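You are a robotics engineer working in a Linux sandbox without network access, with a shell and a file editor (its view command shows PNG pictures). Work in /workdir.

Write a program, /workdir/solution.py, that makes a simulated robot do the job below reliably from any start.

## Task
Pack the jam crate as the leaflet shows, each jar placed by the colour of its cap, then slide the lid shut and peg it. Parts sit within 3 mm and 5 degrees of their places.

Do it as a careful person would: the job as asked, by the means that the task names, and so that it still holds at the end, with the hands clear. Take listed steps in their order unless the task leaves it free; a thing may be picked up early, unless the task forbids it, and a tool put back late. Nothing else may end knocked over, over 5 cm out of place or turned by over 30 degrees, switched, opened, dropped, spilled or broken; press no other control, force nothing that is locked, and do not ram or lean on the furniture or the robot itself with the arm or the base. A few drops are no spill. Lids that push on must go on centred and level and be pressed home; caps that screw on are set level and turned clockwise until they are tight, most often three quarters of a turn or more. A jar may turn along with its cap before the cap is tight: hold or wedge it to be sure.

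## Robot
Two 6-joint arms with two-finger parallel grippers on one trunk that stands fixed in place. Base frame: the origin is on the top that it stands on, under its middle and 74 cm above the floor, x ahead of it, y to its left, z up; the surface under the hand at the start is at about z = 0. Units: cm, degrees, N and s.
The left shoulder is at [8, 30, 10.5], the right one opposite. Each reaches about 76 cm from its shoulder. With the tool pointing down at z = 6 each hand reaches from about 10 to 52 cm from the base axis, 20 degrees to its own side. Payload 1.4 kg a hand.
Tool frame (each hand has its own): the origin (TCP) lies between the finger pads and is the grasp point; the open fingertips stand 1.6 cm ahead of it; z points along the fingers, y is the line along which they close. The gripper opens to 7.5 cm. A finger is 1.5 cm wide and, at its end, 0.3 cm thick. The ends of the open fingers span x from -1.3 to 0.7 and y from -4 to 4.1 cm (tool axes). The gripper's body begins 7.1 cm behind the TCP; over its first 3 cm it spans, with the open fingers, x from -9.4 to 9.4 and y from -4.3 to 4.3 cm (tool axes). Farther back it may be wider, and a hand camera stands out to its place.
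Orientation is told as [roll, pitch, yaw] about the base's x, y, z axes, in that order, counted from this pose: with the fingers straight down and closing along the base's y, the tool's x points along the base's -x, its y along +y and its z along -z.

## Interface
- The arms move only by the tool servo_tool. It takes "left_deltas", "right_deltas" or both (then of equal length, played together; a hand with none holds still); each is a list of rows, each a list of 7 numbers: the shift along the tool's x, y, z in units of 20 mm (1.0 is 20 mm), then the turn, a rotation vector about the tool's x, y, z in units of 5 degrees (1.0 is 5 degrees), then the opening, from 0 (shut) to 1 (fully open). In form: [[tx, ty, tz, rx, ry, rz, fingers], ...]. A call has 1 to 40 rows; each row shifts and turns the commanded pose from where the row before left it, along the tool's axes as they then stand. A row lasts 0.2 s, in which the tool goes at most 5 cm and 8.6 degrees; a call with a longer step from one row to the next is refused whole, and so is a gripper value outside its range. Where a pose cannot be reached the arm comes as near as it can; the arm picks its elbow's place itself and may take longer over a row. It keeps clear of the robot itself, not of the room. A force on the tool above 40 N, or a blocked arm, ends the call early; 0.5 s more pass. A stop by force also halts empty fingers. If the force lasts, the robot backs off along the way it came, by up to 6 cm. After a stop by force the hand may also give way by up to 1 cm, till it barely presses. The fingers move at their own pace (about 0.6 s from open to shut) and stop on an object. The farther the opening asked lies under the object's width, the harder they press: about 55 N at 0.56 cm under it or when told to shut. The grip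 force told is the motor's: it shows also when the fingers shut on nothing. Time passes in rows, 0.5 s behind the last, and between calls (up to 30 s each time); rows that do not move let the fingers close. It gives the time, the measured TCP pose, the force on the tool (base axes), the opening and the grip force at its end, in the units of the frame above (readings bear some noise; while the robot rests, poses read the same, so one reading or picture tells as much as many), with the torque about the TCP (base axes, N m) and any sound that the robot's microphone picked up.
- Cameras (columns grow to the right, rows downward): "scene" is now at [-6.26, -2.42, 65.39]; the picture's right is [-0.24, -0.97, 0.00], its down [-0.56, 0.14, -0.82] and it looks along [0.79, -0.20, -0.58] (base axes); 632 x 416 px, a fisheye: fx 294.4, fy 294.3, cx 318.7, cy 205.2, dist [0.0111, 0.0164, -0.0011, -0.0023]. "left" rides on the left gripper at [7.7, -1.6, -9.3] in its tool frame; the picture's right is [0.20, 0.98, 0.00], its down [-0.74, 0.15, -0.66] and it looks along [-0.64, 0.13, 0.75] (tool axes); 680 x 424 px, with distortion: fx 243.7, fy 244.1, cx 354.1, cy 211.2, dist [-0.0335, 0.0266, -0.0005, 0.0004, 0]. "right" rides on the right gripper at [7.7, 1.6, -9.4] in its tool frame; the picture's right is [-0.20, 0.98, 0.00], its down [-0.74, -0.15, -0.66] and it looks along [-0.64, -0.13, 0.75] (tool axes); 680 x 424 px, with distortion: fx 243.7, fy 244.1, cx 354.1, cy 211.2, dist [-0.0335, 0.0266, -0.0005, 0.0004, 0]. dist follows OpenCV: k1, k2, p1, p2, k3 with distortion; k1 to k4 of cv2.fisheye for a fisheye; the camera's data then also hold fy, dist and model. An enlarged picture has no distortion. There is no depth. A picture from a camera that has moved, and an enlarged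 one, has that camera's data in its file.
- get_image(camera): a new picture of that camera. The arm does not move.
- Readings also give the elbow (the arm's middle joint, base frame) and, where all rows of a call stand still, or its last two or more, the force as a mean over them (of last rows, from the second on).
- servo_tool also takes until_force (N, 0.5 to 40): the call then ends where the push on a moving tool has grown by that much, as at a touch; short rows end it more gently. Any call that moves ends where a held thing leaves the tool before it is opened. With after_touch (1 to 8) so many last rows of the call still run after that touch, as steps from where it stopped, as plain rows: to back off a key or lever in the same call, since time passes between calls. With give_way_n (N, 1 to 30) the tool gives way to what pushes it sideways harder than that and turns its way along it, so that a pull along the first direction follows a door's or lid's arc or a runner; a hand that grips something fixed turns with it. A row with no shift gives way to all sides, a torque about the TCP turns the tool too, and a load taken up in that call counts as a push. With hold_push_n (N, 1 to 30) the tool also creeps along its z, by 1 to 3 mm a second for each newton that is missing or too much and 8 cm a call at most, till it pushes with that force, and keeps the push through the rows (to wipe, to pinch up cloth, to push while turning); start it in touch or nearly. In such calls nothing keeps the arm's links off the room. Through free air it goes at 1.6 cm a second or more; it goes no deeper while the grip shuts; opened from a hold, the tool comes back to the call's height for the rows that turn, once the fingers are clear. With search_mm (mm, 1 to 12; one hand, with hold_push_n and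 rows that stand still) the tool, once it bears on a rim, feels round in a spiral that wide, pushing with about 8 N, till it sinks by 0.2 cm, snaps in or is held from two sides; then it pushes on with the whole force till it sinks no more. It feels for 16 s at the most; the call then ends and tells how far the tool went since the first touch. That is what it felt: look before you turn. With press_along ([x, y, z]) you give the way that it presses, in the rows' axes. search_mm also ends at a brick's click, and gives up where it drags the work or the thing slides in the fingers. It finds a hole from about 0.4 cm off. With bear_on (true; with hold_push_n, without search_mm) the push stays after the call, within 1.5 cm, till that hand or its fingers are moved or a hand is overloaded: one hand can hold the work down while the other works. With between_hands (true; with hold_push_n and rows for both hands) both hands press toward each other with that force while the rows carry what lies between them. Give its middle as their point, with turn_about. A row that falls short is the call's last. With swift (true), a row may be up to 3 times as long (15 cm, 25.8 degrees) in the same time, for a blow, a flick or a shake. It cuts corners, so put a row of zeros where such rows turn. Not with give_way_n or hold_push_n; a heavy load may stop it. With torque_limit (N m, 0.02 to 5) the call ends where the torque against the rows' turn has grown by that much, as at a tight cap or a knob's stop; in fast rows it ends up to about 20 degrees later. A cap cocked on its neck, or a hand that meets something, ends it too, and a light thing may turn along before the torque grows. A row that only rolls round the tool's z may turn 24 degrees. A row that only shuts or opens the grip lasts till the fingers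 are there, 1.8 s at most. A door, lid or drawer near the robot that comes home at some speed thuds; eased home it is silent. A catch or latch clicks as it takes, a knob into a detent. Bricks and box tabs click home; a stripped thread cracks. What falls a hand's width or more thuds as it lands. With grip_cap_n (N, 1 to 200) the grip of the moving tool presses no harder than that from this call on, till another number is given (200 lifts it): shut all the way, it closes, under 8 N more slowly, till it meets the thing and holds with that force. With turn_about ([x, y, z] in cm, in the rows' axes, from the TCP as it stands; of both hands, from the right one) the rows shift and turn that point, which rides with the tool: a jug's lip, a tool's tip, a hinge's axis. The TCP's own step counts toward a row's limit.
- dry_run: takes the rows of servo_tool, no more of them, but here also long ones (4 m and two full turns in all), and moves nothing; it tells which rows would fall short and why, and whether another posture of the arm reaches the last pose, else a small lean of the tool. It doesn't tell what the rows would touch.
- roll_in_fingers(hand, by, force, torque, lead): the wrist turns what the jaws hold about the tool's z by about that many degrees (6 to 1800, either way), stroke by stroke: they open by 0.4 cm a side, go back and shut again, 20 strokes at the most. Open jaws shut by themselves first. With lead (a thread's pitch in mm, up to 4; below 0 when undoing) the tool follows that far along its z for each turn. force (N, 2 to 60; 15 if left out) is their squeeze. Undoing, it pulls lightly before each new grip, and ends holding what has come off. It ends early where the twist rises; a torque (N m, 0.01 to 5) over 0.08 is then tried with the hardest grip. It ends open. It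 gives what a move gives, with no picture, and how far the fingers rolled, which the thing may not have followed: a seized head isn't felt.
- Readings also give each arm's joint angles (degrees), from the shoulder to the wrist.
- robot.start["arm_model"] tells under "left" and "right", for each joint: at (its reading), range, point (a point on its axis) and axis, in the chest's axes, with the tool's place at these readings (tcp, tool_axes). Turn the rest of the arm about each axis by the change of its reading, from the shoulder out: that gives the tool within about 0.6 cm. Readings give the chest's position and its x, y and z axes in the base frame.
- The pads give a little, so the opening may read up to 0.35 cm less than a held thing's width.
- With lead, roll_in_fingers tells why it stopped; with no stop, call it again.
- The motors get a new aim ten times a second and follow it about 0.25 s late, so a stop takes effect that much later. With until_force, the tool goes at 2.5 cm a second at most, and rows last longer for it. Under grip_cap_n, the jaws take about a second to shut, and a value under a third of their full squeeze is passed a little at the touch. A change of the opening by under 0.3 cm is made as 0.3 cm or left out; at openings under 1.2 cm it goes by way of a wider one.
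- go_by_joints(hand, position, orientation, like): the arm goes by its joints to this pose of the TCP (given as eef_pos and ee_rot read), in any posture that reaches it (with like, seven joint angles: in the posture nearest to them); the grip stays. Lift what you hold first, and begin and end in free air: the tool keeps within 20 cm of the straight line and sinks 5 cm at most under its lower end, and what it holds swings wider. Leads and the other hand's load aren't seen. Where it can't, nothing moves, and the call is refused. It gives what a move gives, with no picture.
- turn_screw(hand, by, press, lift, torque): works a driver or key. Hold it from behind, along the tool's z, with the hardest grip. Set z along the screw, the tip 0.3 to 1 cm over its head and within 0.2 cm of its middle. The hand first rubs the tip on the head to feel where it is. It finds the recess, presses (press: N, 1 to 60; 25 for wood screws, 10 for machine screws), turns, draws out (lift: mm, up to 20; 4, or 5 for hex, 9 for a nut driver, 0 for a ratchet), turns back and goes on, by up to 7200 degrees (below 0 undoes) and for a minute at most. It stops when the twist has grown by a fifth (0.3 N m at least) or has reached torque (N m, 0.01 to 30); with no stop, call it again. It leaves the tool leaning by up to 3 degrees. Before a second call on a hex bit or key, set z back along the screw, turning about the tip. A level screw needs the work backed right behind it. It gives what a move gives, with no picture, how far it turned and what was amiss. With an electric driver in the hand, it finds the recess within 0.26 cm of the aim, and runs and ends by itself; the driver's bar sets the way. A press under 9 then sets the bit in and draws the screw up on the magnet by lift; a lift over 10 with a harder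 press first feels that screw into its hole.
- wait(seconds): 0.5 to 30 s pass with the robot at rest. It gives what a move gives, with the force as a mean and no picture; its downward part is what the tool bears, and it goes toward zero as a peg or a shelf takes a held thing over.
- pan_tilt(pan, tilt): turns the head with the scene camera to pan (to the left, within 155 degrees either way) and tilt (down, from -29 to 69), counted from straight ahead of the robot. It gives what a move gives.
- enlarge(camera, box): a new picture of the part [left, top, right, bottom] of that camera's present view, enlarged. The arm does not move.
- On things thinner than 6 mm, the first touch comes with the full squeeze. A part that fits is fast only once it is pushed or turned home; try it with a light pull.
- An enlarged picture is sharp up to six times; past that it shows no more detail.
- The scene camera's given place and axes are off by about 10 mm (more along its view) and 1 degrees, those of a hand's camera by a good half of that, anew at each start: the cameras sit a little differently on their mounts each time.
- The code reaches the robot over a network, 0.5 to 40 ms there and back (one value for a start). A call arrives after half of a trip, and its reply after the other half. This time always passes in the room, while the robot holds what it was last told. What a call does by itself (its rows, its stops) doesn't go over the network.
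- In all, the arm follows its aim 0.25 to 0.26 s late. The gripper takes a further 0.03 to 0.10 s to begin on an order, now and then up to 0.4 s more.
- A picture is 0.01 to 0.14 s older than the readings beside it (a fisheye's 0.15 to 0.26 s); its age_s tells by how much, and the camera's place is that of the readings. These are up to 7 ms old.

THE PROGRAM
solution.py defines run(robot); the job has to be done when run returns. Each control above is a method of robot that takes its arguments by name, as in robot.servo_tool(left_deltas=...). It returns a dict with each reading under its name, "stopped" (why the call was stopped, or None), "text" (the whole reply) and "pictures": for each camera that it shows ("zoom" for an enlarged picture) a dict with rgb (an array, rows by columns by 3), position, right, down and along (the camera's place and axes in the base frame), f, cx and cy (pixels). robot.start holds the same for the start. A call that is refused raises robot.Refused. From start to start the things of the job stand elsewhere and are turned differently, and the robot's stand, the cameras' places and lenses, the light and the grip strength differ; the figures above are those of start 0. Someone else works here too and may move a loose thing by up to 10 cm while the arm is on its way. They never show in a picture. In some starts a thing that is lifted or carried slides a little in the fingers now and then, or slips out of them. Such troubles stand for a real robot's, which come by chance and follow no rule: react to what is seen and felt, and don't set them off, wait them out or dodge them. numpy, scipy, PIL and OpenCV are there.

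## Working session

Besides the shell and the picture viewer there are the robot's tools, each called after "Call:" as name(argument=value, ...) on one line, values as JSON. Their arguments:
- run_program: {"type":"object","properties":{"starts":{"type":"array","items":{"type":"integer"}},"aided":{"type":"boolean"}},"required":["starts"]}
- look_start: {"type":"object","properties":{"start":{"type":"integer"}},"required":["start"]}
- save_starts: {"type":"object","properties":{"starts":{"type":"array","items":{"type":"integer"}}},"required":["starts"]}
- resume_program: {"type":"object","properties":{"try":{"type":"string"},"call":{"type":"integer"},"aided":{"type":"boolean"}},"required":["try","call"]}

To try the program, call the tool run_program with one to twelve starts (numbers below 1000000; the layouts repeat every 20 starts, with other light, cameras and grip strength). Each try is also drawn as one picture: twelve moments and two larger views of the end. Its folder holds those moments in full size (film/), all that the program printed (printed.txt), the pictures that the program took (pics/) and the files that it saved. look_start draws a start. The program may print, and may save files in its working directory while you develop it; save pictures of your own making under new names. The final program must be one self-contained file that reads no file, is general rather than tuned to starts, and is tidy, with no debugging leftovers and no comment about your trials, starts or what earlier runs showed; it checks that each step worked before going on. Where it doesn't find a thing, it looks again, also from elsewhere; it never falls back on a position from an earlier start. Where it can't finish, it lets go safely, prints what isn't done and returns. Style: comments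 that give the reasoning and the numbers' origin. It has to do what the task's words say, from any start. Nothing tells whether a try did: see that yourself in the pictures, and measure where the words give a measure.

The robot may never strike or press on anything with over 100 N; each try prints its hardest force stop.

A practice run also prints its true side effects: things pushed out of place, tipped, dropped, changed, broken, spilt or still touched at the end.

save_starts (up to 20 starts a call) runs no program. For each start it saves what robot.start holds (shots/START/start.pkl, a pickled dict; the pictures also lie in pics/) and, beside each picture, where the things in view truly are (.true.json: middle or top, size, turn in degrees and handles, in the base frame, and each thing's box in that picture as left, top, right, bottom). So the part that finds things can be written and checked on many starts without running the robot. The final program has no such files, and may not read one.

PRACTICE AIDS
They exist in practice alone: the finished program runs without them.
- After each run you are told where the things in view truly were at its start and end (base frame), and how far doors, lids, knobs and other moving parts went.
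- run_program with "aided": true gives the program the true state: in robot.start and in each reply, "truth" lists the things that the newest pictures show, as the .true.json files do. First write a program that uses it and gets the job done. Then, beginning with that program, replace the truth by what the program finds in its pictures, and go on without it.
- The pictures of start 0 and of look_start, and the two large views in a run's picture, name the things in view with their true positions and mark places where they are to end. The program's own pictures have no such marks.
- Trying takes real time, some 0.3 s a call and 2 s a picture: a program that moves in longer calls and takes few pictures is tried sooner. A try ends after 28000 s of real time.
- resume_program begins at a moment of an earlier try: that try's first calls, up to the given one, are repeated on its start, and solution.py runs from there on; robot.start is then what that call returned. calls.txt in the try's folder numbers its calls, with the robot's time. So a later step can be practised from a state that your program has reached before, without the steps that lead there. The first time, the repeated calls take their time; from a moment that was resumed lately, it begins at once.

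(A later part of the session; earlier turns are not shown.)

```bash
cd /workdir && cat src/a_geom.py src/b_vision.py src/c_kin.py
```

```text
from itertools import product

import cv2
import numpy as np
from scipy.spatial import ConvexHull
from scipy.spatial.transform import Rotation

# ---------------------------------------------------------------- poses
# A pose is a 4 x 4 matrix; lengths are in cm and angles in degrees throughout.


def pose(position=(0, 0, 0), rotation=None):
    T = np.eye(4)
    T[:3, 3] = position
    if rotation is not None:
        T[:3, :3] = rotation
    return T


def turn(vector):
    """The rotation matrix of a rotation vector."""
    return cv2.Rodrigues(np.radians(np.asarray(vector, float)))[0]


def turn_of(rotation):
    return np.degrees(Rotation.from_matrix(rotation[:3, :3]).as_rotvec())


def nudge(six):
    """The pose of a shift (first three numbers) and a rotation vector (last three)."""
    return pose(six[:3], turn(six[3:6]))


def six_of(T):
    return np.r_[T[:3, 3], turn_of(T)]


def flat(x, y, z=0.0, yaw=0.0):
    return pose((x, y, z), turn((0, 0, yaw)))


def inverse(T):
    return pose(-T[:3, :3].T @ T[:3, 3], T[:3, :3].T)


def carry(T, points):
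    return np.asarray(points, float) @ T[:3, :3].T + T[:3, 3]


def yaw_of(T):
    return float(np.degrees(np.arctan2(T[1, 0], T[0, 0])))


def wrap(angle, period=360.0):
    return (angle + period / 2) % period - period / 2


def length(vector):
    return float(np.linalg.norm(vector))


# ---------------------------------------------------------------- pictures and edge fitting

# Strengths of edges, as the change of log brightness per px; the faintest is twice the cameras' averaged grain.
FAINT_EDGE, CLEAR_EDGE = 0.012, 0.05


class Picture:
    """One picture with its lens and the camera's pose as the robot tells it."""

    def __init__(self, data):
        self.rgb = np.ascontiguousarray(data["rgb"][:, :, :3])
        axes = np.array([data["right"], data["down"], data["along"]], float).T
        self.told = pose(data["position"], Rotation.from_matrix(axes).as_matrix())
        self.focus = np.array([data["f"], data.get("fy", data["f"])], float)
        self.centre = np.array([data["cx"], data["cy"]], float)
        self.fisheye = data.get("model") == "fisheye"
        self.dist = np.r_[np.array(data.get("dist", []), float), np.zeros(5)][:5]
        self.size = np.array(self.rgb.shape[1::-1])
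        # Logarithms make an edge in the shade count as much as one in the light.
        self.tone = np.log(cv2.GaussianBlur(self.rgb.astype(np.float32), (0, 0), 0.7) + 20.0)
        self.distances = None

    def pixels(self, points):
        """Where points, given in the camera's axes, show."""
        z = np.maximum(points[..., 2], 1e-3)
        x, y = points[..., 0] / z, points[..., 1] / z
        r2 = x * x + y * y
        k = self.dist
        if self.fisheye:
            r = np.sqrt(r2) + 1e-9
            a = np.arctan(r)
            gain = a * (1 + k[0] * a**2 + k[1] * a**4 + k[2] * a**6 + k[3] * a**8) / r
            bent = np.stack([x * gain, y * gain], -1)
        else:
            near = np.minimum(r2, 4.0)
            gain = 1 + k[0] * near + k[1] * near**2 + k[4] * near**3
            bent = np.stack([x * gain + 2 * k[2] * x * y + k[3] * (r2 + 2 * x * x),
                             y * gain + 2 * k[3] * x * y + k[2] * (r2 + 2 * y * y)], -1)
        return bent * self.focus + self.centre

    def rays(self, pixels):
        lens = np.array([[self.focus[0], 0, self.centre[0]], [0, self.focus[1], self.centre[1]], [0, 0, 1]])
        pixels = np.asarray(pixels, float).reshape(-1, 1, 2)
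        if self.fisheye:
            plain = cv2.fisheye.undistortPoints(pixels, lens, self.dist[:4])
        else:
            plain = cv2.undistortPoints(pixels, lens, self.dist)
        return np.c_[plain.reshape(-1, 2), np.ones(len(pixels))]

    def shows(self, pixels, margin=3):
        return np.all((pixels > margin) & (pixels < self.size - 1 - margin), axis=-1)

    def sample(self, pixels, layer=None):
        layer = self.tone if layer is None else layer
        grid = pixels.astype(np.float32).reshape(pixels.shape[0], -1, 2)
        values = cv2.remap(layer, grid, None, cv2.INTER_LINEAR, borderMode=cv2.BORDER_REPLICATE)
        return values.reshape(pixels.shape[:-1] + layer.shape[2:])


def hull(corners):
    """A convex solid as the planes of its faces: rows [normal, offset], below 0 inside."""
    return np.unique(ConvexHull(np.asarray(corners, float)).equations.round(5), axis=0)


class Shape:
    """A rigid thing: lines that show as edges, and convex solids that hide what lies behind them.

    drums are upright cylinders (radius, foot, top) about the z axis, whose flanks show as edges too.
    """

    def __init__(self, lines, solids=(), drums=()):
        self.lines = [np.array(line, float) for line in lines]
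        self.solids = [np.array(corners, float) for corners in solids]
        self.drums = list(drums)
        faces = [hull(corners) for corners in self.solids]
        most = max([len(f) for f in faces], default=1)
        self.faces = np.array([np.resize(f, (most, 4)) for f in faces]).reshape(-1, most, 4)
        self.corners = np.vstack(self.solids)
        self.dots = self.dotted(self.lines)

    @staticmethod
    def dotted(lines):
        """Points 0.4 mm apart along the lines, with their directions and the number of their line."""
        dots = []
        for number, line in enumerate(lines):
            for a, b in zip(line, line[1:]):
                count = max(1, int(length(b - a) / 0.04))
                points = a + np.outer((np.arange(count) + 0.5) / count, b - a)
                dots.append(np.c_[points, np.tile([*(b - a) / length(b - a), number], (count, 1))])
        return np.vstack(dots) if dots else np.zeros((0, 7))

    def flanks(self, eye):
        lines = []
        for radius, foot, top in self.drums:
            if length(eye[:2]) > 1.05 * radius:
                for sign in (1, -1):
                    angle = np.arctan2(eye[1], eye[0]) + sign * np.arccos(radius / length(eye[:2]))
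                    lines.append(np.array([(radius * np.cos(angle), radius * np.sin(angle), z) for z in (foot, top)]))
        return self.dotted(lines) + [0, 0, 0, 0, 0, 0, len(self.lines)]

    def hides(self, eye, points, margin):
        """Which points lie behind the solids, grown by margin, as seen from eye."""
        if len(self.faces) == 0 or len(points) == 0:
            return np.zeros(len(points), bool)
        room = margin - self.faces[..., 3] - self.faces[..., :3] @ eye
        rate = np.tensordot(points - eye, self.faces[..., :3], (1, 2)) + 1e-12
        meet = room / rate
        enter, leave = np.where(rate < 0, meet, -np.inf).max(-1), np.where(rate > 0, meet, np.inf).min(-1)
        return ((enter < leave) & (enter < 1) & (leave > 0)).any(1)

    def gap_to(self, points):
        """About how far the nearest of some points is from the solids; below 0 if it is inside."""
        return float((np.tensordot(points, self.faces[..., :3], (1, 2)) + self.faces[..., 3]).max(-1).min())

    def samples(self, picture, T, spacing, screens=()):
        """Points about spacing px apart on the edges that show, with their directions and line numbers.

        screens are other things that may stand in front, as (shape, pose in the camera, margin).
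        """
        eye = inverse(T)[:3, 3]
        dots = np.vstack([self.dots, self.flanks(eye)])
        seen = carry(T, dots[:, :3])
        pixels = picture.pixels(seen)
        step = np.linalg.norm(np.diff(pixels, axis=0, prepend=pixels[:1]), axis=1)
        step[np.diff(dots[:, 6], prepend=-1) != 0] = 0
        cell = np.cumsum(np.minimum(step, spacing)) // spacing
        keep = (np.diff(cell, prepend=0) > 0) & (seen[:, 2] > 1.5) & picture.shows(pixels)
        keep[keep] = ~self.hides(eye, dots[keep, :3], -0.02)
        for shape, S, margin in screens:
            back = inverse(S)
            keep[keep] = ~shape.hides(back[:3, 3], carry(back, seen[keep]), margin)
        return dots[keep, :3], dots[keep, 3:6], dots[keep, 6].astype(int)


def outline(picture, T, points, directions):
    """The pixels of edge points and the edges' unit normals there."""
    pixels = picture.pixels(carry(T, points))
    along = picture.pixels(carry(T, points + 0.02 * directions)) - pixels
    along /= np.linalg.norm(along, axis=-1, keepdims=True) + 1e-9
    return pixels, np.stack([-along[..., 1], along[..., 0]], -1)


def crossings(picture, pixels, normals, reach):
    """The edges met within reach px along each normal: their offsets and strengths (0 where none)."""
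    steps = np.arange(-np.ceil(reach) - 2, np.ceil(reach) + 2.1, 0.5)
    along = np.stack([normals[:, 1], -normals[:, 0]], -1)
    line = pixels[:, None] + steps[None, :, None] * normals[:, None]
    # Five lines side by side average out the grain and weaken edges that run another way.
    # Blur mixes light, so an edge lies where the light changes most; that goes with the square of a pixel's value.
    light = sum(np.exp(2 * picture.sample(line + side * along[:, None])) for side in (-3, -1.5, 0, 1.5, 3))
    rise = light[:, 2:] - light[:, :-2]
    slope = np.sqrt((rise**2).mean(-1))
    strength = np.sqrt(((rise / light[:, 1:-1]) ** 2).mean(-1))[:, 1:-1] / 2
    before, here, after = slope[:, :-2], slope[:, 1:-1], slope[:, 2:]
    peak = (here > before) & (here >= after) & (strength > FAINT_EDGE) & picture.shows(line[:, 2:-2], 1)
    offsets = steps[2:-2] + 0.25 * (before - after) / np.minimum(before - 2 * here + after, -1e-9) * peak
    return offsets, strength * peak


class Sight:
    """One shape in one picture; place(x) gives its pose in the camera for the unknowns x."""

    def __init__(self, picture, shape, place, screens=None, spacing=5.0):
        self.picture, self.shape, self.place, self.spacing = picture, shape, place, spacing
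        self.screens = screens or (lambda x: ())

    def samples(self, x, spacing=None):
        return self.shape.samples(self.picture, self.place(x), spacing or self.spacing, self.screens(x))


def refine(sight, x, spread):
    """Pull a shape's edges onto the picture's, within ever fewer px. spread is the covariance of x about zero.

    Returns x, its covariance, the share of its edge points that found an edge and how many there were.
    """
    picture, prior = sight.picture, np.linalg.inv(spread)
    for reach in (7, 5, 3, 2):
        points, directions, number = sight.samples(x)
        if len(points) == 0:
            return x, spread, (0.0, 0)
        pixels, normals = outline(picture, sight.place(x), points, directions)
        slopes = np.stack([((picture.pixels(carry(sight.place(x + 1e-3 * e), points)) - pixels) * normals).sum(1) / 1e-3
                           for e in np.eye(len(x))], 1)
        offsets, strengths = crossings(picture, pixels, normals, reach)
        # The points of one edge share its error (bevel, shadow), so long edges are weighted down.
        weight = 1 / np.sqrt(1 + np.bincount(number)[number] / 4)
        move, rows = np.zeros(len(x)), np.arange(len(points))
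        for width in (0.6 * reach, 0.45 * reach, 0.35 * reach, 0.35 * reach):
            misses = (offsets - (slopes @ move)[:, None]) / width
            likings = np.minimum(strengths / CLEAR_EDGE, 1.5) * np.exp(-0.5 * misses**2)
            liking, offset = likings.max(1), offsets[rows, likings.argmax(1)]
            trust = weight * np.minimum(liking, 1) / max(0.5, 0.5 * width) ** 2
            stiffness = prior + slopes.T @ (slopes * trust[:, None])
            move = np.linalg.solve(stiffness, slopes.T @ (trust * offset) - prior @ x)
        x = x + move
    return x, np.linalg.inv(stiffness), (float(np.minimum(2 * liking, 1).mean()), len(points))


def edge_distances(picture):
    """For each of 12 edge directions, how many px it is to the nearest such edge."""
    if picture.distances is None:
        dx = cv2.Sobel(picture.tone, cv2.CV_32F, 1, 0, scale=1 / 8)
        dy = cv2.Sobel(picture.tone, cv2.CV_32F, 0, 1, scale=1 / 8)
        strongest = (dx * dx + dy * dy).argmax(-1)[..., None]
        dx, dy = (cv2.GaussianBlur(np.take_along_axis(d, strongest, -1)[..., 0], (0, 0), 0.7) for d in (dx, dy))
        lines = cv2.Canny((dx * 2000).astype(np.int16), (dy * 2000).astype(np.int16),
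                          2000 * 1.3 * FAINT_EDGE, 2000 * 2.5 * FAINT_EDGE, L2gradient=True) > 0
        angle = np.degrees(np.arctan2(dy, dx))
        picture.distances = np.stack([
            cv2.distanceTransform((~(lines & (np.abs(wrap(angle - 15 * k, 180)) < 14))).astype(np.uint8),
                                  cv2.DIST_L2, 3) for k in range(12)])
    return picture.distances


def nearness(picture, points, normals, width):
    """How well edge points (camera axes, guesses by points) lie on edges of their direction, from 0 to 1."""
    way = np.round(np.degrees(np.arctan2(normals[:, 1], normals[:, 0])) / 15).astype(int) % 12
    pixels = picture.pixels(points)
    at = np.clip(pixels + 0.5, 0, picture.size - 1).astype(int)
    near = 1 / (1 + (edge_distances(picture)[way, at[..., 1], at[..., 0]] / width) ** 2)
    return np.where(picture.shows(pixels), near, 0.3).mean(-1)


def sift(sight, spread, centre, random):
    """The five best of many random guesses round a centre, and by how many px such guesses scatter."""
    picture, root = sight.picture, np.linalg.cholesky(spread)
    points, directions, _ = sight.samples(centre, 6)
    if len(points) < 8:
        return [], 0.0
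    thin = slice(None, None, 1 + len(points) // 130)
    points, directions = points[thin], directions[thin]
    # The pose is linear enough in the unknowns to shift the points by their slopes.
    middle = carry(sight.place(centre), points)
    slopes = np.stack([(carry(sight.place(centre + 1e-2 * e), points) - middle) / 1e-2 for e in root.T])
    base, normals = outline(picture, sight.place(centre), points, directions)
    wobble = np.sqrt(sum((((picture.pixels(middle + 0.1 * s) - base) * normals).sum(1) / 0.1) ** 2 for s in slopes))
    wobble = max(float(np.median(wobble)), 2.0)

    def scores(guesses, width):
        oddness = ((guesses + np.linalg.solve(root, centre)) ** 2).sum(1)
        return nearness(picture, middle + np.tensordot(guesses, slopes, 1), normals, width) - 0.002 * oddness

    guesses = 1.2 * random.standard_normal((3000, len(centre)))
    guesses = guesses[np.argsort(-scores(guesses, max(wobble / 3, 2.0)))[:60]]
    for stride in (0.5, 0.4, 0.3, 0.22, 0.16, 0.12, 0.09, 0.06, 0.04):
        steps = random.standard_normal((len(guesses), 40, len(centre))) * random.uniform(0.2, 1, (len(guesses), 40, 1))
        offspring = guesses[:, None] + stride * steps
        offspring[:, 0] = guesses
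        marks = scores(offspring.reshape(-1, len(centre)), max(0.6 * stride * wobble, 1.5)).reshape(len(guesses), -1)
        guesses = offspring[np.arange(len(guesses)), marks.argmax(1)]
        guesses = guesses[np.argsort(-marks.max(1))[:int(0.78 * len(guesses))]]
    return list(centre + guesses[:5] @ root.T), wobble


def search(sight, spread):
    """Find a shape whose place is known only roughly: refine the likeliest guesses and take the best.

    Where it may be far off, a part of its outline can pass for the whole; so the sifting is repeated from there.
    """
    random = np.random.default_rng(0)
    best = np.zeros(len(spread))
    expected, results = max(len(sight.samples(best)[0]), 1), []
    for _ in range(5):
        guesses, wobble = sift(sight, spread, best, random)
        for guess in [best, *guesses]:
            x, covariance, (share, count) = refine(sight, guess, spread)
            merit = share * min(1, count / (0.6 * expected)) - 0.002 * x @ np.linalg.solve(spread, x)
            results.append((merit, x, covariance, share, count))
        _, best, covariance, share, count = max(results, key=lambda result: result[0])
        if wobble < 12:
            break
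    return best, covariance, (share, count)


# ---------------------------------------------------------------- arm geometry

DOWN = np.diag([-1.0, 1.0, -1.0])  # the tool's axes when it points straight down


def tool_pose(position, heading=0.0, lean=0.0):
    """The tool pointing down, turned by heading, its fingers swung forward (away from its camera) by lean."""
    return pose(position, turn((0, 0, heading)) @ turn((0, -lean, 0)) @ DOWN)


class Chain:
    """One arm's joints, from robot.start["arm_model"]."""

    def __init__(self, start, side):
        model = start["arm_model"][side]
        self.real = [i for i, axis in enumerate(model["axis"]) if length(axis) > 0.5]
        chest = pose(start["chest position"], np.array(start["chest axes"], float).T)
        self.rest = np.array(model["at"], float)[self.real]
        self.limits = np.array(model["range"], float)[self.real]
        self.points = carry(chest, np.array(model["point"])[self.real])
        axes = np.array(model["axis"], float)[self.real] @ chest[:3, :3].T
        self.axes = axes / np.linalg.norm(axes, axis=1, keepdims=True)
        self.tool = chest @ pose(model["tcp"], Rotation.from_matrix(np.array(model["tool_axes"]).T).as_matrix())
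        self.foot = self.points[0, :2]

    def forward(self, angles):
        """The tool's pose, and each joint's axis and a point on it."""
        T, axes, points = np.eye(4), [], []
        for axis, point, change in zip(self.axes, self.points, angles - self.rest):
            axes.append(T[:3, :3] @ axis)
            points.append(carry(T, point))
            rotation = turn(axis * change)
            T = T @ pose(point - rotation @ point, rotation)
        return T @ self.tool, np.array(axes), np.array(points)

    def levers(self, angles, point):
        """Each joint's lever, in units of 10 cm, for a weight at this point of the tool."""
        T, axes, points = self.forward(angles)
        reach = carry(T, point) - points
        return (axes[:, 1] * reach[:, 0] - axes[:, 0] * reach[:, 1]) / 10

    def solve(self, T, guess=None):
        """Joint angles for a pose, or None. A turn of one degree counts like 0.3 cm."""
        angles = (self.rest if guess is None else guess).copy()
        for _ in range(80):
            now, axes, points = self.forward(angles)
            miss = np.r_[T[:3, 3] - now[:3, 3], 0.3 * turn_of(T @ inverse(now))]
            if length(miss) < 1e-3:
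                return angles
            slopes = np.vstack([np.radians(np.cross(axes, now[:3, 3] - points).T), 0.3 * axes.T])
            step = np.linalg.solve(slopes.T @ slopes + 1e-5 * np.eye(6), slopes.T @ miss)
            angles += step * min(1, 20 / np.abs(step).max())
        return None

    def seed(self, T):
        """A first guess at the joint angles for a pose with the tool about down."""
        bearing = self.bearing(T[:3, 3])
        heading = np.degrees(np.arctan2(T[1, 1], T[0, 1])) - 90
        mirror = np.sign(self.axes[0, 2])
        return np.array([mirror * bearing, *self.rest[1:5], mirror * wrap(bearing - heading)])

    def room(self, angles):
        """Degrees left to the nearest joint limit."""
        return float(np.minimum(angles - self.limits[:, 0], self.limits[:, 1] - angles).min())

    def bearing(self, point):
        """The direction from the arm's foot to a point."""
        return float(np.degrees(np.arctan2(point[1] - self.foot[1], point[0] - self.foot[0])))
```

```bash
cd /workdir && cat src/d_shapes.py src/e_belief.py
```

```text
# ---------------------------------------------------------------- the things' shapes
# The sizes are measured on the parts. Each thing's origin is the middle of its foot.


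def block(x0, x1, y0, y1, z0, z1):
    return [(x, y, z) for x in (x0, x1) for y in (y0, y1) for z in (z0, z1)]


def sides(corners):
    return list(zip(corners, corners[1:] + corners[:1]))


def rectangle(x0, x1, y0, y1, z):
    return [(x0, y0, z), (x1, y0, z), (x1, y1, z), (x0, y1, z)]


def block_edges(x0, x1, y0, y1, z0, z1):
    foot, top = rectangle(x0, x1, y0, y1, z0), rectangle(x0, x1, y0, y1, z1)
    return sides(foot) + sides(top) + list(zip(foot, top))


def ring(radius, z, x=0.0, count=32):
    return [(x + radius * np.cos(a), radius * np.sin(a), z) for a in np.linspace(0, 2 * np.pi, count + 1)]


def drum(radius, foot, top):
    return ring(radius, foot, count=12) + ring(radius, top, count=12)


# The crate's +x end is the open one: its wall stops at the sill, under the lips that form the lid's groove.
CRATE_X, CRATE_Y, RIM = 10.5, 7.05, 8.97
INNER_X, INNER_Y, FLOOR = 9.1, 6.06, 0.6
SILL, LIP = 7.83, 8.45
GUIDE_TOP = 5.0
PEG_X = 9.8
CELL_X, CELL_Y, NOTCH_X = 6.1, 3.05, 3.05
DIVIDER_TALL, DIVIDER_THICK = 5.2, 0.3
LID_X, LID_Y, LID_THICK, LID_HOLE_X = 9.75, 6.4, 0.5, 9.05
HANDLE = (0.33, 5.27, -0.76, 0.76, LID_THICK, 2.25)
JAR_RADIUS, JAR_TALL, CAP_RADIUS, CAP_FOOT = 2.7, 6.8, 2.5, 5.6
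PEG_TALL, PEG_RADIUS, HEAD_RADIUS, HEAD_FOOT = 3.7, 0.4, 0.8, 1.95
TRAY_FLOOR = 0.4


def crate_shape():
    X, Y, x, y = CRATE_X, CRATE_Y, INNER_X, INNER_Y
    lines = sides(rectangle(-X, X, -Y, Y, 0)) + sides(rectangle(-x, x, -y, y, FLOOR)) + [ring(0.45, SILL, PEG_X)]
    lines += [((-X, -Y, RIM), (-X, Y, RIM)), ((-x, -y, RIM), (-x, y, RIM)),
              ((X, -y, SILL), (X, y, SILL)), ((x, -y, SILL), (x, y, SILL))]
    for s in (1, -1):
        lines += [((-X, s * Y, RIM), (X, s * Y, RIM)), ((-x, s * y, RIM), (X, s * y, RIM)),
                  ((X, s * y, RIM), (X, s * Y, RIM)), ((-x, s * y, LIP), (X, s * y, LIP)),
                  ((-x, s * y, SILL), (x, s * y, SILL))]
        lines += [((end * X, s * Y, 0), (end * X, s * Y, RIM)) for end in (1, -1)]
        lines += [((end * x, s * y, FLOOR), (end * x, s * y, SILL)) for end in (1, -1)]
    return Shape(lines, [block(-X, X, -Y, Y, 0, FLOOR), block(-X, X, y, Y, 0, RIM), block(-X, X, -Y, -y, 0, RIM),
                         block(-X, -x, -Y, Y, 0, RIM), block(x, X, -Y, Y, 0, SILL)])


def divider_shape(half, cuts, cut_foot, cut_top):
    """A plate in the x-z plane with cuts 0.4 wide, whose mouths flare to 1.0."""
    t, tall, lines = DIVIDER_THICK / 2, DIVIDER_TALL, []
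    for y in (t, -t):
        for z in (0, tall):
            open_here = cuts if z in (cut_foot, cut_top) else ()
            stops = [0.35 - half] + [x + s for x in open_here for s in (-0.5, 0.5)] + [half - 0.35]
            lines += [((a, y, z), (b, y, z)) for a, b in zip(stops[::2], stops[1::2])]
        lines += [((x, y, 0.35), (x, y, tall - 0.35)) for x in (half, -half)]
        lines += [((x + s, y, cut_foot + 0.3), (x + s, y, cut_top - 0.3)) for x in cuts for s in (0.16, -0.16)]
    return Shape(lines, [block(-half, half, -t, t, 0, tall)])


def lid_shape():
    """The nose, at -x, is narrowed by 0.4 a side over 0.8."""
    def edge(z):
        return [(LID_X, LID_Y, z), (0.8 - LID_X, LID_Y, z), (-LID_X, LID_Y - 0.4, z),
                (-LID_X, 0.4 - LID_Y, z), (0.8 - LID_X, -LID_Y, z), (LID_X, -LID_Y, z)]
    return Shape(sides(edge(0)) + sides(edge(LID_THICK)) + block_edges(*HANDLE) + [ring(0.45, LID_THICK, LID_HOLE_X)],
                 [edge(0) + edge(LID_THICK), block(*HANDLE)])


def jar_shape():
    """Its edges are rounded, and they show about 0.3 mm wider than they are."""
    glass, cap, top = JAR_RADIUS + 0.03, CAP_RADIUS + 0.02, JAR_TALL - 0.16
    return Shape([ring(cap, top), ring(2.1, JAR_TALL), ring(cap, CAP_FOOT + 0.04), ring(glass, 0.35)],
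                 [drum(glass, 0.05, 4.8), drum(cap, 4.8, top)], [(glass, 0.35, 4.6), (cap, CAP_FOOT, top)])


def peg_shape():
    shaft, head = (PEG_RADIUS, 0, HEAD_FOOT), (HEAD_RADIUS, HEAD_FOOT, PEG_TALL - 0.33)
    return Shape([ring(HEAD_RADIUS, head[2]), ring(0.5, PEG_TALL), ring(HEAD_RADIUS, HEAD_FOOT), ring(PEG_RADIUS, 0)],
                 [drum(*shaft), drum(*head) + ring(0.5, PEG_TALL, count=12)], [shaft, head])


def finger_shape(gap):
    """Both fingers in the tool's frame: wedges, straight on the camera's side and flaring on the far one."""
    lines, solids = [], [block(-9.4, 2.0, -7, 7, -14, -7.1)]
    for s in (1, -1):
        far = [(x, s * (gap / 2 + 0.045 * (1.6 - z)), z)
               for x, z in ((-0.36, 1.6), (-1.49, 0.6), (-2.55, -0.6), (-3.77, -2.1), (-4.95, -3.5))]
        near = [(0.7 + 0.008 * (1.6 - z), s * (gap / 2 + thick), z)
                for thick, z in ((0.276, 1.6), (0.457, 0.6), (0.648, -0.6), (0.896, -1.5), (1.312, -2.5), (1.8, -3.7))]
        tip = (0.7, s * gap / 2, 1.6)
        lines += list(zip(far, far[1:])) + list(zip(near, near[1:])) + [(tip, far[0]), (tip, near[0])]
        root = [(x, s * (gap / 2 + y), -7.1) for x in (0.8, -8.5) for y in (0.2, 3.2)]
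        for part in (near[:4] + far[:4], near[3:] + far[3:] + root):
            solids.append(part + [(x, s * gap / 2, z) for x, _, z in part if x > 0] +
                          [(x, y + 0.25 * s, z) for x, y, z in part if x < 0])
    return Shape(lines, solids)


def hand_outline(gap):
    """Points 3 mm apart on the edges of the fingers and of the gripper's body, which is given 5 mm to spare."""
    return np.vstack([Shape.dotted(np.array(block_edges(-9.9, 9.9, -4.8, 4.8, -20, -6.6)))[::8, :3],
                      finger_shape(gap).dots[::8, :3], finger_shape(gap).corners])


def limb_shape(joints, radius):
    """An arm, roughly, as far as it hides things: a bar from each of these points to the next."""
    cube = np.array(block(*[-radius, radius] * 3)) * 0.7
    ball = np.vstack([cube, np.eye(3) * radius, -np.eye(3) * radius])
    return Shape([], [np.vstack([a + ball, b + ball]) for a, b in zip(joints, joints[1:])])


def tray_shape(x, y, tall):
    """The straight parts of a tray's rim; its corners are rounded over 2 cm."""
    lines = []
    z = tall - 0.1
    for inset in (0, 0.4):
        lines += [((2 - x, s * (y - inset), z), (x - 2, s * (y - inset), z)) for s in (1, -1)]
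        lines += [((s * (x - inset), 2 - y, z), (s * (x - inset), y - 2, z)) for s in (1, -1)]
    return Shape(lines, [block(-x, x, -y, y, 0, TRAY_FLOOR), block(-x, x, y - 0.4, y, 0, tall - 0.1),
                         block(-x, x, -y, 0.4 - y, 0, tall - 0.1), block(x - 0.4, x, -y, y, 0, tall - 0.1),
                         block(-x, 0.4 - x, -y, y, 0, tall - 0.1)])


def joined(pieces):
    """One shape from (shape, pose) pairs."""
    return Shape([carry(T, line) for shape, T in pieces for line in shape.lines],
                 [carry(T, solid) for shape, T in pieces for solid in shape.solids])


# ---------------------------------------------------------------- what the robot believes


def scatter(sigmas, pivot):
    """The covariance of a small shift and a small turn about a pivot."""
    lever = np.eye(6)
    lever[:3, 3:] = np.radians(np.cross(pivot, np.eye(3))).T
    return (lever * np.square(sigmas)) @ lever.T


class Belief:
    """One Kalman filter over all small errors: those of the cameras, of the arms and of the things' poses.

    The readings are some degrees off, so every picture also serves to calibrate the arm that took it.
    """

    def __init__(self):
        self.x, self.spread = np.zeros(0), np.zeros((0, 0))

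    def add(self, sigmas):
        part = len(self.x) + np.arange(len(sigmas))
        self.x, self.spread = np.pad(self.x, (0, len(part))), np.pad(self.spread, (0, len(part)))
        self.fade(part, 0.0, sigmas)
        return part

    def fade(self, part, keep, sigmas):
        """Forget all but the share keep of what is known about these unknowns."""
        self.x[part] *= keep
        self.spread[part] *= keep
        self.spread[:, part] *= keep
        self.spread[part, part] += (1 - keep**2) * np.square(sigmas)

    def slopes(self, function, parts):
        here = function(self.x)
        slopes = np.zeros((len(here), len(self.x)))
        for i in np.unique(parts):
            x = self.x.copy()
            x[i] += 0.01
            slopes[:, i] = (function(x) - here) / 0.01
        return slopes

    def learn(self, slopes, stiffness, pull):
        """Take in a measurement in information form, which may leave some directions unmeasured."""
        link = self.spread @ slopes.T
        gain = link @ np.linalg.inv(np.eye(len(pull)) + stiffness @ slopes @ link)
        self.x = self.x + gain @ pull
        self.spread = self.spread - gain @ stiffness @ link.T
        self.spread = (self.spread + self.spread.T) / 2

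    def assume(self, function, parts, sigmas):
        """Take in that function(x) is zero within sigmas."""
        stiffness = np.diag(1 / np.square(sigmas))
        self.learn(self.slopes(function, parts), stiffness, -stiffness @ function(self.x))


class Frame:
    """A pose that is known up to a small error and rides on a parent (None: on the table)."""

    def __init__(self, belief, parent=None, rest=None, sigmas=(0,) * 6):
        self.belief, self.parent, self.rest = belief, parent, rest
        self.own, self.pivot = belief.add(sigmas), np.zeros(3)

    @property
    def parts(self):
        return self.own if self.parent is None else np.r_[self.own, self.parent.parts]

    @property
    def known(self):
        return self.rest is not None and getattr(self.parent, "known", True)

    def pose(self, x=None):
        x = self.belief.x if x is None else x
        T = self.rest @ nudge(x[self.own])
        return T if self.parent is None else self.parent.pose(x) @ T

    def seen_from(self, other, x=None):
        return self.pose(x) if other is None else inverse(other.pose(x)) @ self.pose(x)

    def linked(self, other):
        """The pose as seen from the other frame, and how it changes with the unknowns."""
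        T = self.seen_from(other)
        back = inverse(T)
        parts = self.parts if other is None else np.r_[self.parts, other.parts]
        return T, self.belief.slopes(lambda x: six_of(back @ self.seen_from(other, x)), parts)

    def put(self, parent, T, sigmas):
        self.parent, self.rest = parent, T
        self.belief.fade(self.own, 0.0, sigmas)

    def loosen(self, sigmas):
        self.belief.spread[np.ix_(self.own, self.own)] += scatter(sigmas, self.pivot)

    def respin(self, angle):
        """Turn the frame of a symmetrical thing about its z."""
        spin = flat(0, 0, 0, angle)
        self.rebase(self.parent, self.seen_from(self.parent) @ spin,
                    np.kron(np.eye(2), spin[:3, :3].T) @ self.linked(self.parent)[1])

    def hang_on(self, parent):
        """Ride on another parent from now on, with all that is known so far."""
        self.rebase(parent, *self.linked(parent))

    def rebase(self, parent, rest, slopes):
        change = np.eye(len(self.belief.x))
        change[self.own] = slopes
        self.belief.spread = change @ self.belief.spread @ change.T
        self.belief.x[self.own] = 0
        self.parent, self.rest = parent, rest

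    def assume(self, other, miss, sigmas):
        """Take in that miss(pose as seen from other) is zero within sigmas."""
        parts = self.parts if other is None else np.r_[self.parts, other.parts]
        self.belief.assume(lambda x: np.array(miss(self.seen_from(other, x)), float), parts, sigmas)


class Thing(Frame):
    """A frame with a shape; roughness tells how many times less exact than usual that shape is."""

    def __init__(self, belief, name, shape, roughness=1.0):
        super().__init__(belief)
        self.name, self.shape, self.roughness = name, shape, roughness


# Bevels and shading shift the edges that a picture shows by about 0.3 mm, however sharp it is.
FIT_FLOOR = np.diag(np.square([0.03, 0.03, 0.03, 0.12, 0.12, 0.12]))


class Fit:
    """A thing's pose in one picture; accept() hands it to the belief.

    leeway (six sigmas) lets the thing have moved.
    share tells how much of its outline was found, oddness how far that was from what was believed.
    """

    def __init__(self, thing, camera, picture, screens, leeway):
        self.thing, self.leeway = thing, leeway
        T, self.slopes = thing.linked(camera)
        floor = FIT_FLOOR * thing.roughness**2
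        self.prior = self.slopes @ thing.belief.spread @ self.slopes.T + scatter(leeway, thing.pivot) + floor
        # An outline that shows half a pixel too wide makes a small thing seem nearer.
        eye = inverse(T)[:3, 3] - thing.shape.corners.mean(0)
        breadth = np.ptp(thing.shape.corners[:, :2], axis=0).max()
        blur = np.r_[eye, 0, 0, 0] * (0.03 + 0.5 * length(eye) / picture.focus[0]) / breadth
        self.floor = floor + np.outer(blur, blur)
        sight = Sight(picture, thing.shape, lambda x: T @ nudge(x), lambda x: screens)
        self.shift, self.spread, (self.share, self.count) = search(sight, self.prior)
        self.oddness = float(self.shift @ np.linalg.solve(self.prior, self.shift))
        self.pose, self.merit = T @ nudge(self.shift), self.share - 0.004 * self.oddness

    def accept(self):
        self.thing.loosen(self.leeway)
        sharp = np.linalg.inv(self.spread)
        stiffness = sharp - np.linalg.inv(self.prior)
        blunt = np.linalg.inv(np.eye(6) + stiffness @ self.floor)
        self.thing.belief.learn(self.slopes, blunt @ stiffness, blunt @ sharp @ self.shift)
```

```bash
cd /workdir && cat src/f_arm.py src/g_find.py
```

```text
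# ---------------------------------------------------------------- moving an arm

FULL_GAP = 7.5


class Trouble(Exception):
    """A step did not work as planned."""


class Arm:
    """One arm. Its poses are true ones, as far as the belief knows the errors of its readings."""

    # The unexplained rest of the arm's error; it is a new one after some 8 cm of travel.
    SLACK = [0.08] * 3 + [0.15] * 3
    # Sigmas of the arm's foot, of its hand, of the joints' zeros and of their bending; they add up to some degrees.
    ERRORS = [0.6] * 3 + [0.5] * 3 + [0.25] * 3 + [0.2] * 3 + [2.4] * 6 + [0.8] * 6 + SLACK

    def __init__(self, robot, belief, side):
        self.robot, self.belief, self.side = robot, belief, side
        self.chain = Chain(robot.start, side)
        self.parts = belief.add(self.ERRORS)
        self.base, self.tip, self.offsets, self.sag, self.slack = self.parts.reshape(5, 6)
        # Each joint comes to rest at its aim + bias - friction * direction + give * lever of the load.
        # All three are learnt on the way; the load is counted in jars and the lever in units of 10 cm.
        self.lag = np.array([[0, 0.24, 0], [0.1, 0.55, 0.16], [0, 0.52, 0.13], [0.1, 0.38, 1.2], [0, 0.42, 1.1], [0, 0.33, 0]])
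        self.lag_spread = np.array([np.diag([0.25, 0.12, 0.3 * give]) ** 2 for give in self.lag[:, 2]])
        self.angles, self.opening, self.held, self.load = None, 1.0, None, 0.0
        self.read(robot.start)
        self.aim, self.aim_known = self.reading, False
        self.mount = inverse(self.reading) @ Picture(robot.start["pictures"][side]).told
        self.camera = Frame(belief, self, self.mount, [0.35, 0.4, 0.75, 0.2, 0.2, 0.3])
        self.fingers = Thing(belief, "fingers", None)
        self.fingers.put(self, np.eye(4), (0,) * 6)

    def read(self, reply):
        side = self.side
        turned = Rotation.from_euler("xyz", reply[side + "_ee_rot"], degrees=True).as_matrix()
        self.gap = reply[side + "_finger_gap"]
        self.force = np.array(reply[side + "_force"], float)
        reading = pose(reply[side + "_eef_pos"], turned @ DOWN)
        guess = np.array(reply[side + "_joint angles"], float)[self.chain.real]
        if self.angles is not None:
            way = six_of(inverse(self.reading) @ reading)
            self.belief.fade(self.slack, np.exp(-length(way[:3]) / 8 - length(way[3:]) / 30), self.SLACK)
        angles = self.chain.solve(reading, guess)
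        self.reading, self.angles = reading, guess if angles is None else angles

    def pose_at(self, angles, x):
        """The true pose at these readings: the joints are off by constants and bend under the hand's weight."""
        bent = self.chain.forward(angles + x[self.offsets] + x[self.sag] * self.chain.levers(angles, (-3, 0, -14)))[0]
        return nudge(x[self.base]) @ bent @ nudge(x[self.tip] + x[self.slack])

    def pose(self, x=None):
        return self.pose_at(self.angles, self.belief.x if x is None else x)

    def distance_to(self, T):
        return length((T - self.pose())[:3, 3])

    def angles_for(self, T, guess=None):
        """The readings at which the tool truly has pose T, or None."""
        angles = self.chain.solve(T, self.chain.seed(T) if guess is None else guess)
        for _ in range(3):
            if angles is None:
                return None
            wanted = self.chain.forward(angles)[0] @ inverse(self.pose_at(angles, self.belief.x)) @ T
            angles = self.chain.solve(wanted, angles)
        return angles

    def room(self, *poses):
        """The least room on the way through these poses, in degrees to a joint limit; below 0 if out of reach.

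        The hand and its camera also have to stay clear of the head's pole and of the arm's own foot.
        """
        angles, least = None, 90.0
        for T in poses:
            angles = self.angles_for(T, angles)
            if angles is None or self.chain.room(angles) < 0:
                return -90.0
            told = self.chain.forward(angles)[0]
            *camera, height = carry(told, (8.5, 0, -9.3))
            gap = min(length(camera) - 5, length(camera - self.chain.foot) - 8 + max(0, height - 20),
                      length(told[:2, 3] - self.chain.foot) - 13)
            least = min(least, self.chain.room(angles), 10 * gap)
        return least

    def eased(self, T, pivot=None, radius=0.0):
        """Pose T, tipped outward about pivot as far as the wrist needs it high up, and raised
        so that nothing within radius of the pivot dips."""
        pivot = T[:3, 3] if pivot is None else pivot
        bearing = np.radians(self.chain.bearing(T[:3, 3]))
        for tilt in range(0, 36, 2):
            tipped = turn(tilt * np.array([np.sin(bearing), -np.cos(bearing), 0]))
            W = pose(pivot + [0, 0, radius * np.sin(np.radians(tilt))], tipped) @ pose(-pivot) @ T
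            if self.room(W) > 2.5:
                return W
        raise Trouble(f"the {self.side} arm does not reach {T[:3, 3].round(1)}")

    def limbs(self):
        """The arm from its shoulder to its hand's camera, in the tool's frame."""
        T, _, points = self.chain.forward(self.angles)
        return limb_shape([*carry(inverse(T), points[1:5]), np.array([-4.4, 0, -13]), np.array([6, 0, -13])], 4.6)

    def look(self):
        return Picture(self.robot.get_image(camera=self.side)["pictures"][self.side])

    def play(self, aims):
        """Send the aims as rows. A call that ends early leaves the true aim unknown."""
        for first in range(0, len(aims), 40):
            rows = []
            for T in aims[first:first + 40]:
                step = six_of(inverse(self.aim) @ T)
                rows.append([*map(float, step[:3] / 2), *map(float, step[3:] / 5), self.opening])
                self.aim = T
            reply = self.robot.servo_tool(**{self.side + "_deltas": rows})
            self.read(reply)
            if reply["stopped"] or "out of reach" in reply["text"]:
                self.aim, self.aim_known = self.reading, False
                raise Trouble(f"the {self.side} arm stopped: {reply['stopped'] or 'out of reach'}")

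    def pin_aim(self):
        """In free air: set the aim outright, since rows only add to it."""
        if not self.aim_known:
            turned = Rotation.from_matrix(self.reading[:3, :3] @ DOWN).as_euler("xyz", degrees=True)
            reply = self.robot.go_by_joints(hand=self.side, position=self.reading[:3, 3].tolist(),
                                            orientation=turned.tolist())
            self.aim, self.aim_known = self.reading, True
            self.read(reply)

    def follow(self, path, learn=False, load=None):
        """Pass through rows of joint angles, each joint aimed ahead by its friction and its give.

        A new load is taken up or handed over within the first three rows.
        """
        aims, ways, last = [], np.zeros(6), self.angles
        old, self.load = self.load, self.load if load is None else load
        for row, angles in enumerate(path):
            # A joint that has under 0.12 degrees to go is better left sticking where it is.
            moves = np.abs(angles - last) > 0.12
            ways, last = np.where(moves, np.sign(angles - last), ways), np.where(moves, angles, last)
            borne = self.load + (old - self.load) * max(0, 1 - (row + 1) / min(3, len(path)))
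            causes = np.c_[np.ones(6), -ways, borne * self.chain.levers(angles, (0, 0, 3.5))]
            aimed = np.clip(angles - (self.lag * causes).sum(1), *(self.chain.limits + [0.3, -0.3]).T)
            aims += between(aims[-1] if aims else self.aim, self.chain.forward(aimed)[0], 4.8, 8.3)
        travel = np.abs(path[-1] - self.angles)
        self.play(aims)
        if learn and self.aim_known:
            self.learn_lag(self.angles - aimed, causes, travel)

    def learn_lag(self, lags, causes, travel):
        """A Kalman filter for each joint; its landings scatter by 0.17 degrees."""
        for j, slope in enumerate(causes):
            self.lag_spread[j, 0, 0] += 0.03**2 + (0.004 * min(travel.max(), 30)) ** 2
            miss = lags[j] - slope @ self.lag[j]
            if travel[j] > 0.8 and abs(miss) < 1.5:
                gain = self.lag_spread[j] @ slope / (slope @ self.lag_spread[j] @ slope + 0.17**2)
                self.lag[j] += gain * miss
                self.lag_spread[j] -= np.outer(gain, slope @ self.lag_spread[j])

    def path_to(self, poses, angles=None):
        path, angles = [], self.angles if angles is None else angles
        for T in poses:
            angles = self.angles_for(T, angles)
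            if angles is None or self.chain.room(angles) < -1.0:
                raise Trouble(f"the {self.side} arm does not reach {T[:3, 3].round(1)}")
            path.append(angles)
        return path

    def go(self, *poses, pace=1.5, learn=True, load=None):
        """Move along straight lines, pace cm a row."""
        stops = [self.pose(), *poses]
        way = [T for a, b in zip(stops, stops[1:]) for T in between(a, b, pace, 3 * pace)]
        self.follow(self.path_to(way), learn, load)

    def settle(self, T, tolerance, radius=3.0):
        """Try for a pose till it is met within tolerance; the joints stick and jump by about 1 mm."""
        for _ in range(4):
            miss = six_of(inverse(self.pose()) @ T)
            if length(np.r_[miss[:3], radius * np.radians(miss[3:]) / 2]) < tolerance:
                return
            self.go(T)

    def swing(self, T, pace=3.0, arch=0.0):
        """Move far in free air. Going by the joints stays within their limits, which a straight line may not.

        Half way the shoulder is raised by arch degrees.
        """
        self.pin_aim()
        goal = self.angles_for(T)
        if goal is None or self.chain.room(goal) < -1.0:
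            raise Trouble(f"the {self.side} arm does not reach {T[:3, 3].round(1)}")
        poses = [self.chain.forward(self.angles + share * (goal - self.angles))[0] for share in np.linspace(0, 1, 6)]
        count = 1 + sum(len(between(a, b, pace / 5, pace / 2.2)) for a, b in zip(poses, poses[1:])) * 3 // 10
        shares = (1 - np.cos(np.linspace(0, np.pi, count + 1)[1:])) / 2
        self.follow([self.angles + share * (goal - self.angles) - [0, arch * np.sin(np.pi * share), 0, 0, 0, 0]
                     for share in shares], learn=True)

    def set_gap(self, gap):
        self.opening = float(np.clip(gap / FULL_GAP, 0, 1))
        self.play([self.aim])


def between(A, B, stride, swing):
    """Poses on the straight way from A to B, at most stride cm and swing degrees apart."""
    shift, spin = B[:3, 3] - A[:3, 3], turn_of(inverse(A) @ B)
    count = max(1, int(np.ceil(max(length(shift) / stride, length(spin) / swing))))
    return [pose(A[:3, 3] + shift * k / count, A[:3, :3] @ turn(spin * k / count)) for k in range(1, count + 1)]


# ---------------------------------------------------------------- finding things


class Lookout:
    """A camera at rest, which gives an overview and enlarged pictures of places on the table."""

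    def __init__(self, robot, name, camera):
        self.robot, self.name, self.camera = robot, name, camera
        self.wide = Picture(robot.get_image(camera=name)["pictures"][name])

    def overview(self):
        return self.wide

    def look(self, centre, radius):
        """An enlarged picture of all that stands within radius of a place on the table."""
        around = np.array(ring(radius, 0) + ring(0.8 * radius, RIM)) + [centre[0], centre[1], 0]
        pixels = self.wide.pixels(carry(inverse(self.camera.pose()), around))
        half = np.clip(np.ptp(pixels, axis=0).max(), 30, self.wide.size.min() - 2) / 2
        middle = np.clip((pixels.min(0) + pixels.max(0)) / 2, half, self.wide.size - 1 - half)
        box = [int(v) for v in (*(middle - half), *(middle + half))]
        return Picture(self.robot.enlarge(camera=self.name, box=box)["pictures"]["zoom"])


class Head(Lookout):
    """The head stays turned to the middle of the table, where one fisheye picture covers all of the work."""

    def __init__(self, robot, belief):
        robot.pan_tilt(pan=0, tilt=58)
        robot.wait(seconds=0.5)
        super().__init__(robot, "scene", Frame(belief))
        self.mount = Frame(belief, None, self.wide.told, [0.8, 0.8, 2.0, 0.8, 0.8, 0.8])
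        self.camera.put(self.mount, np.eye(4), (0,) * 6)

    def overview(self):
        return self.look((32, 0), 45)

    def look(self, centre, radius):
        # Each enlargement has a small error of its own, which stands for the lens.
        self.camera.put(self.mount, np.eye(4), [0.03, 0.03, 0.15, 0.06, 0.06, 0.06])
        return super().look(centre, radius)


def sweep(picture, camera, shape, poses, area, count, paint=None):
    """The likeliest places of a shape in an area (x from, to, y from, to), best first.

    poses are its possible ones at the origin. paint is a layer of the picture, from 0 to 1,
    and points of the shape that should fall on it.
    """
    back, found = inverse(camera), []
    # Within a tile of 12 cm the same edges stay in view; an edge counts as met within about a step.
    steps = np.arange(-6, 6.1, 0.6)
    shifts = np.array([(x, y, 0) for x in steps for y in steps])
    slides = (shifts @ back[:3, :3].T)[:, None]
    middles = [np.linspace(low + 6, high - 6, max(1, int(np.ceil((high - low) / 12))))
               for low, high in (area[:2], area[2:])]
    for x, y, rest in product(*middles, poses):
        T = back @ flat(x, y) @ rest
        points, directions, _ = shape.samples(picture, T, 3)
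        if len(points) < 12:
            continue
        thin = slice(None, None, 1 + len(points) // 110)
        _, normals = outline(picture, T, points[thin], directions[thin])
        marks = nearness(picture, carry(T, points[thin]) + slides, normals, 0.5 * picture.focus[0] / T[2, 3])
        if paint is not None:
            marks += 0.4 * picture.sample(picture.pixels(carry(T, paint[1]) + slides), paint[0]).mean(1)
        grid = marks.reshape(len(steps), -1).astype(np.float32)
        peaks = np.flatnonzero((grid == cv2.dilate(grid, np.ones((3, 3)))).ravel())
        found += [(marks[i], pose(shifts[i]) @ flat(x, y) @ rest) for i in peaks[np.argsort(-marks[peaks])[:4]]]
    best = []
    for _, T in sorted(found, key=lambda entry: -entry[0]):
        if all(length(T[:3, 3] - B[:3, 3]) > 1.5 or length(turn_of(inverse(B) @ T)) > 12 for B in best):
            best.append(T)
            if len(best) == count:
                break
    return best


# The caps' hues in degrees. Strong light clips the red channel and so raises those of orange (27) and yellow (46)
# by up to 13; they are given half way.
CAP_HUES = {"red": 4, "orange": 32, "yellow": 53, "green": 117, "blue": 216, "purple": 284}
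# Points within a cap, which have its colour from whichever side it is seen.
CAP_DISC = np.array([point for radius in (0.5, 1.2, 1.8) for point in ring(radius, JAR_TALL - 0.3, count=12)])


def coloured(picture, colour):
    """A layer that is 1 where a pixel is vivid and nearer to this cap's hue than to any other's."""
    hue, vivid, _ = cv2.split(cv2.cvtColor(picture.rgb.astype(np.float32) / 255, cv2.COLOR_RGB2HSV))
    gaps = {name: np.abs(wrap(hue - middle)) for name, middle in CAP_HUES.items()}
    own = gaps[colour] <= np.minimum(np.min(list(gaps.values()), axis=0), 35)
    return (own * np.clip((vivid - 0.25) / 0.2, 0, 1)).astype(np.float32)
```

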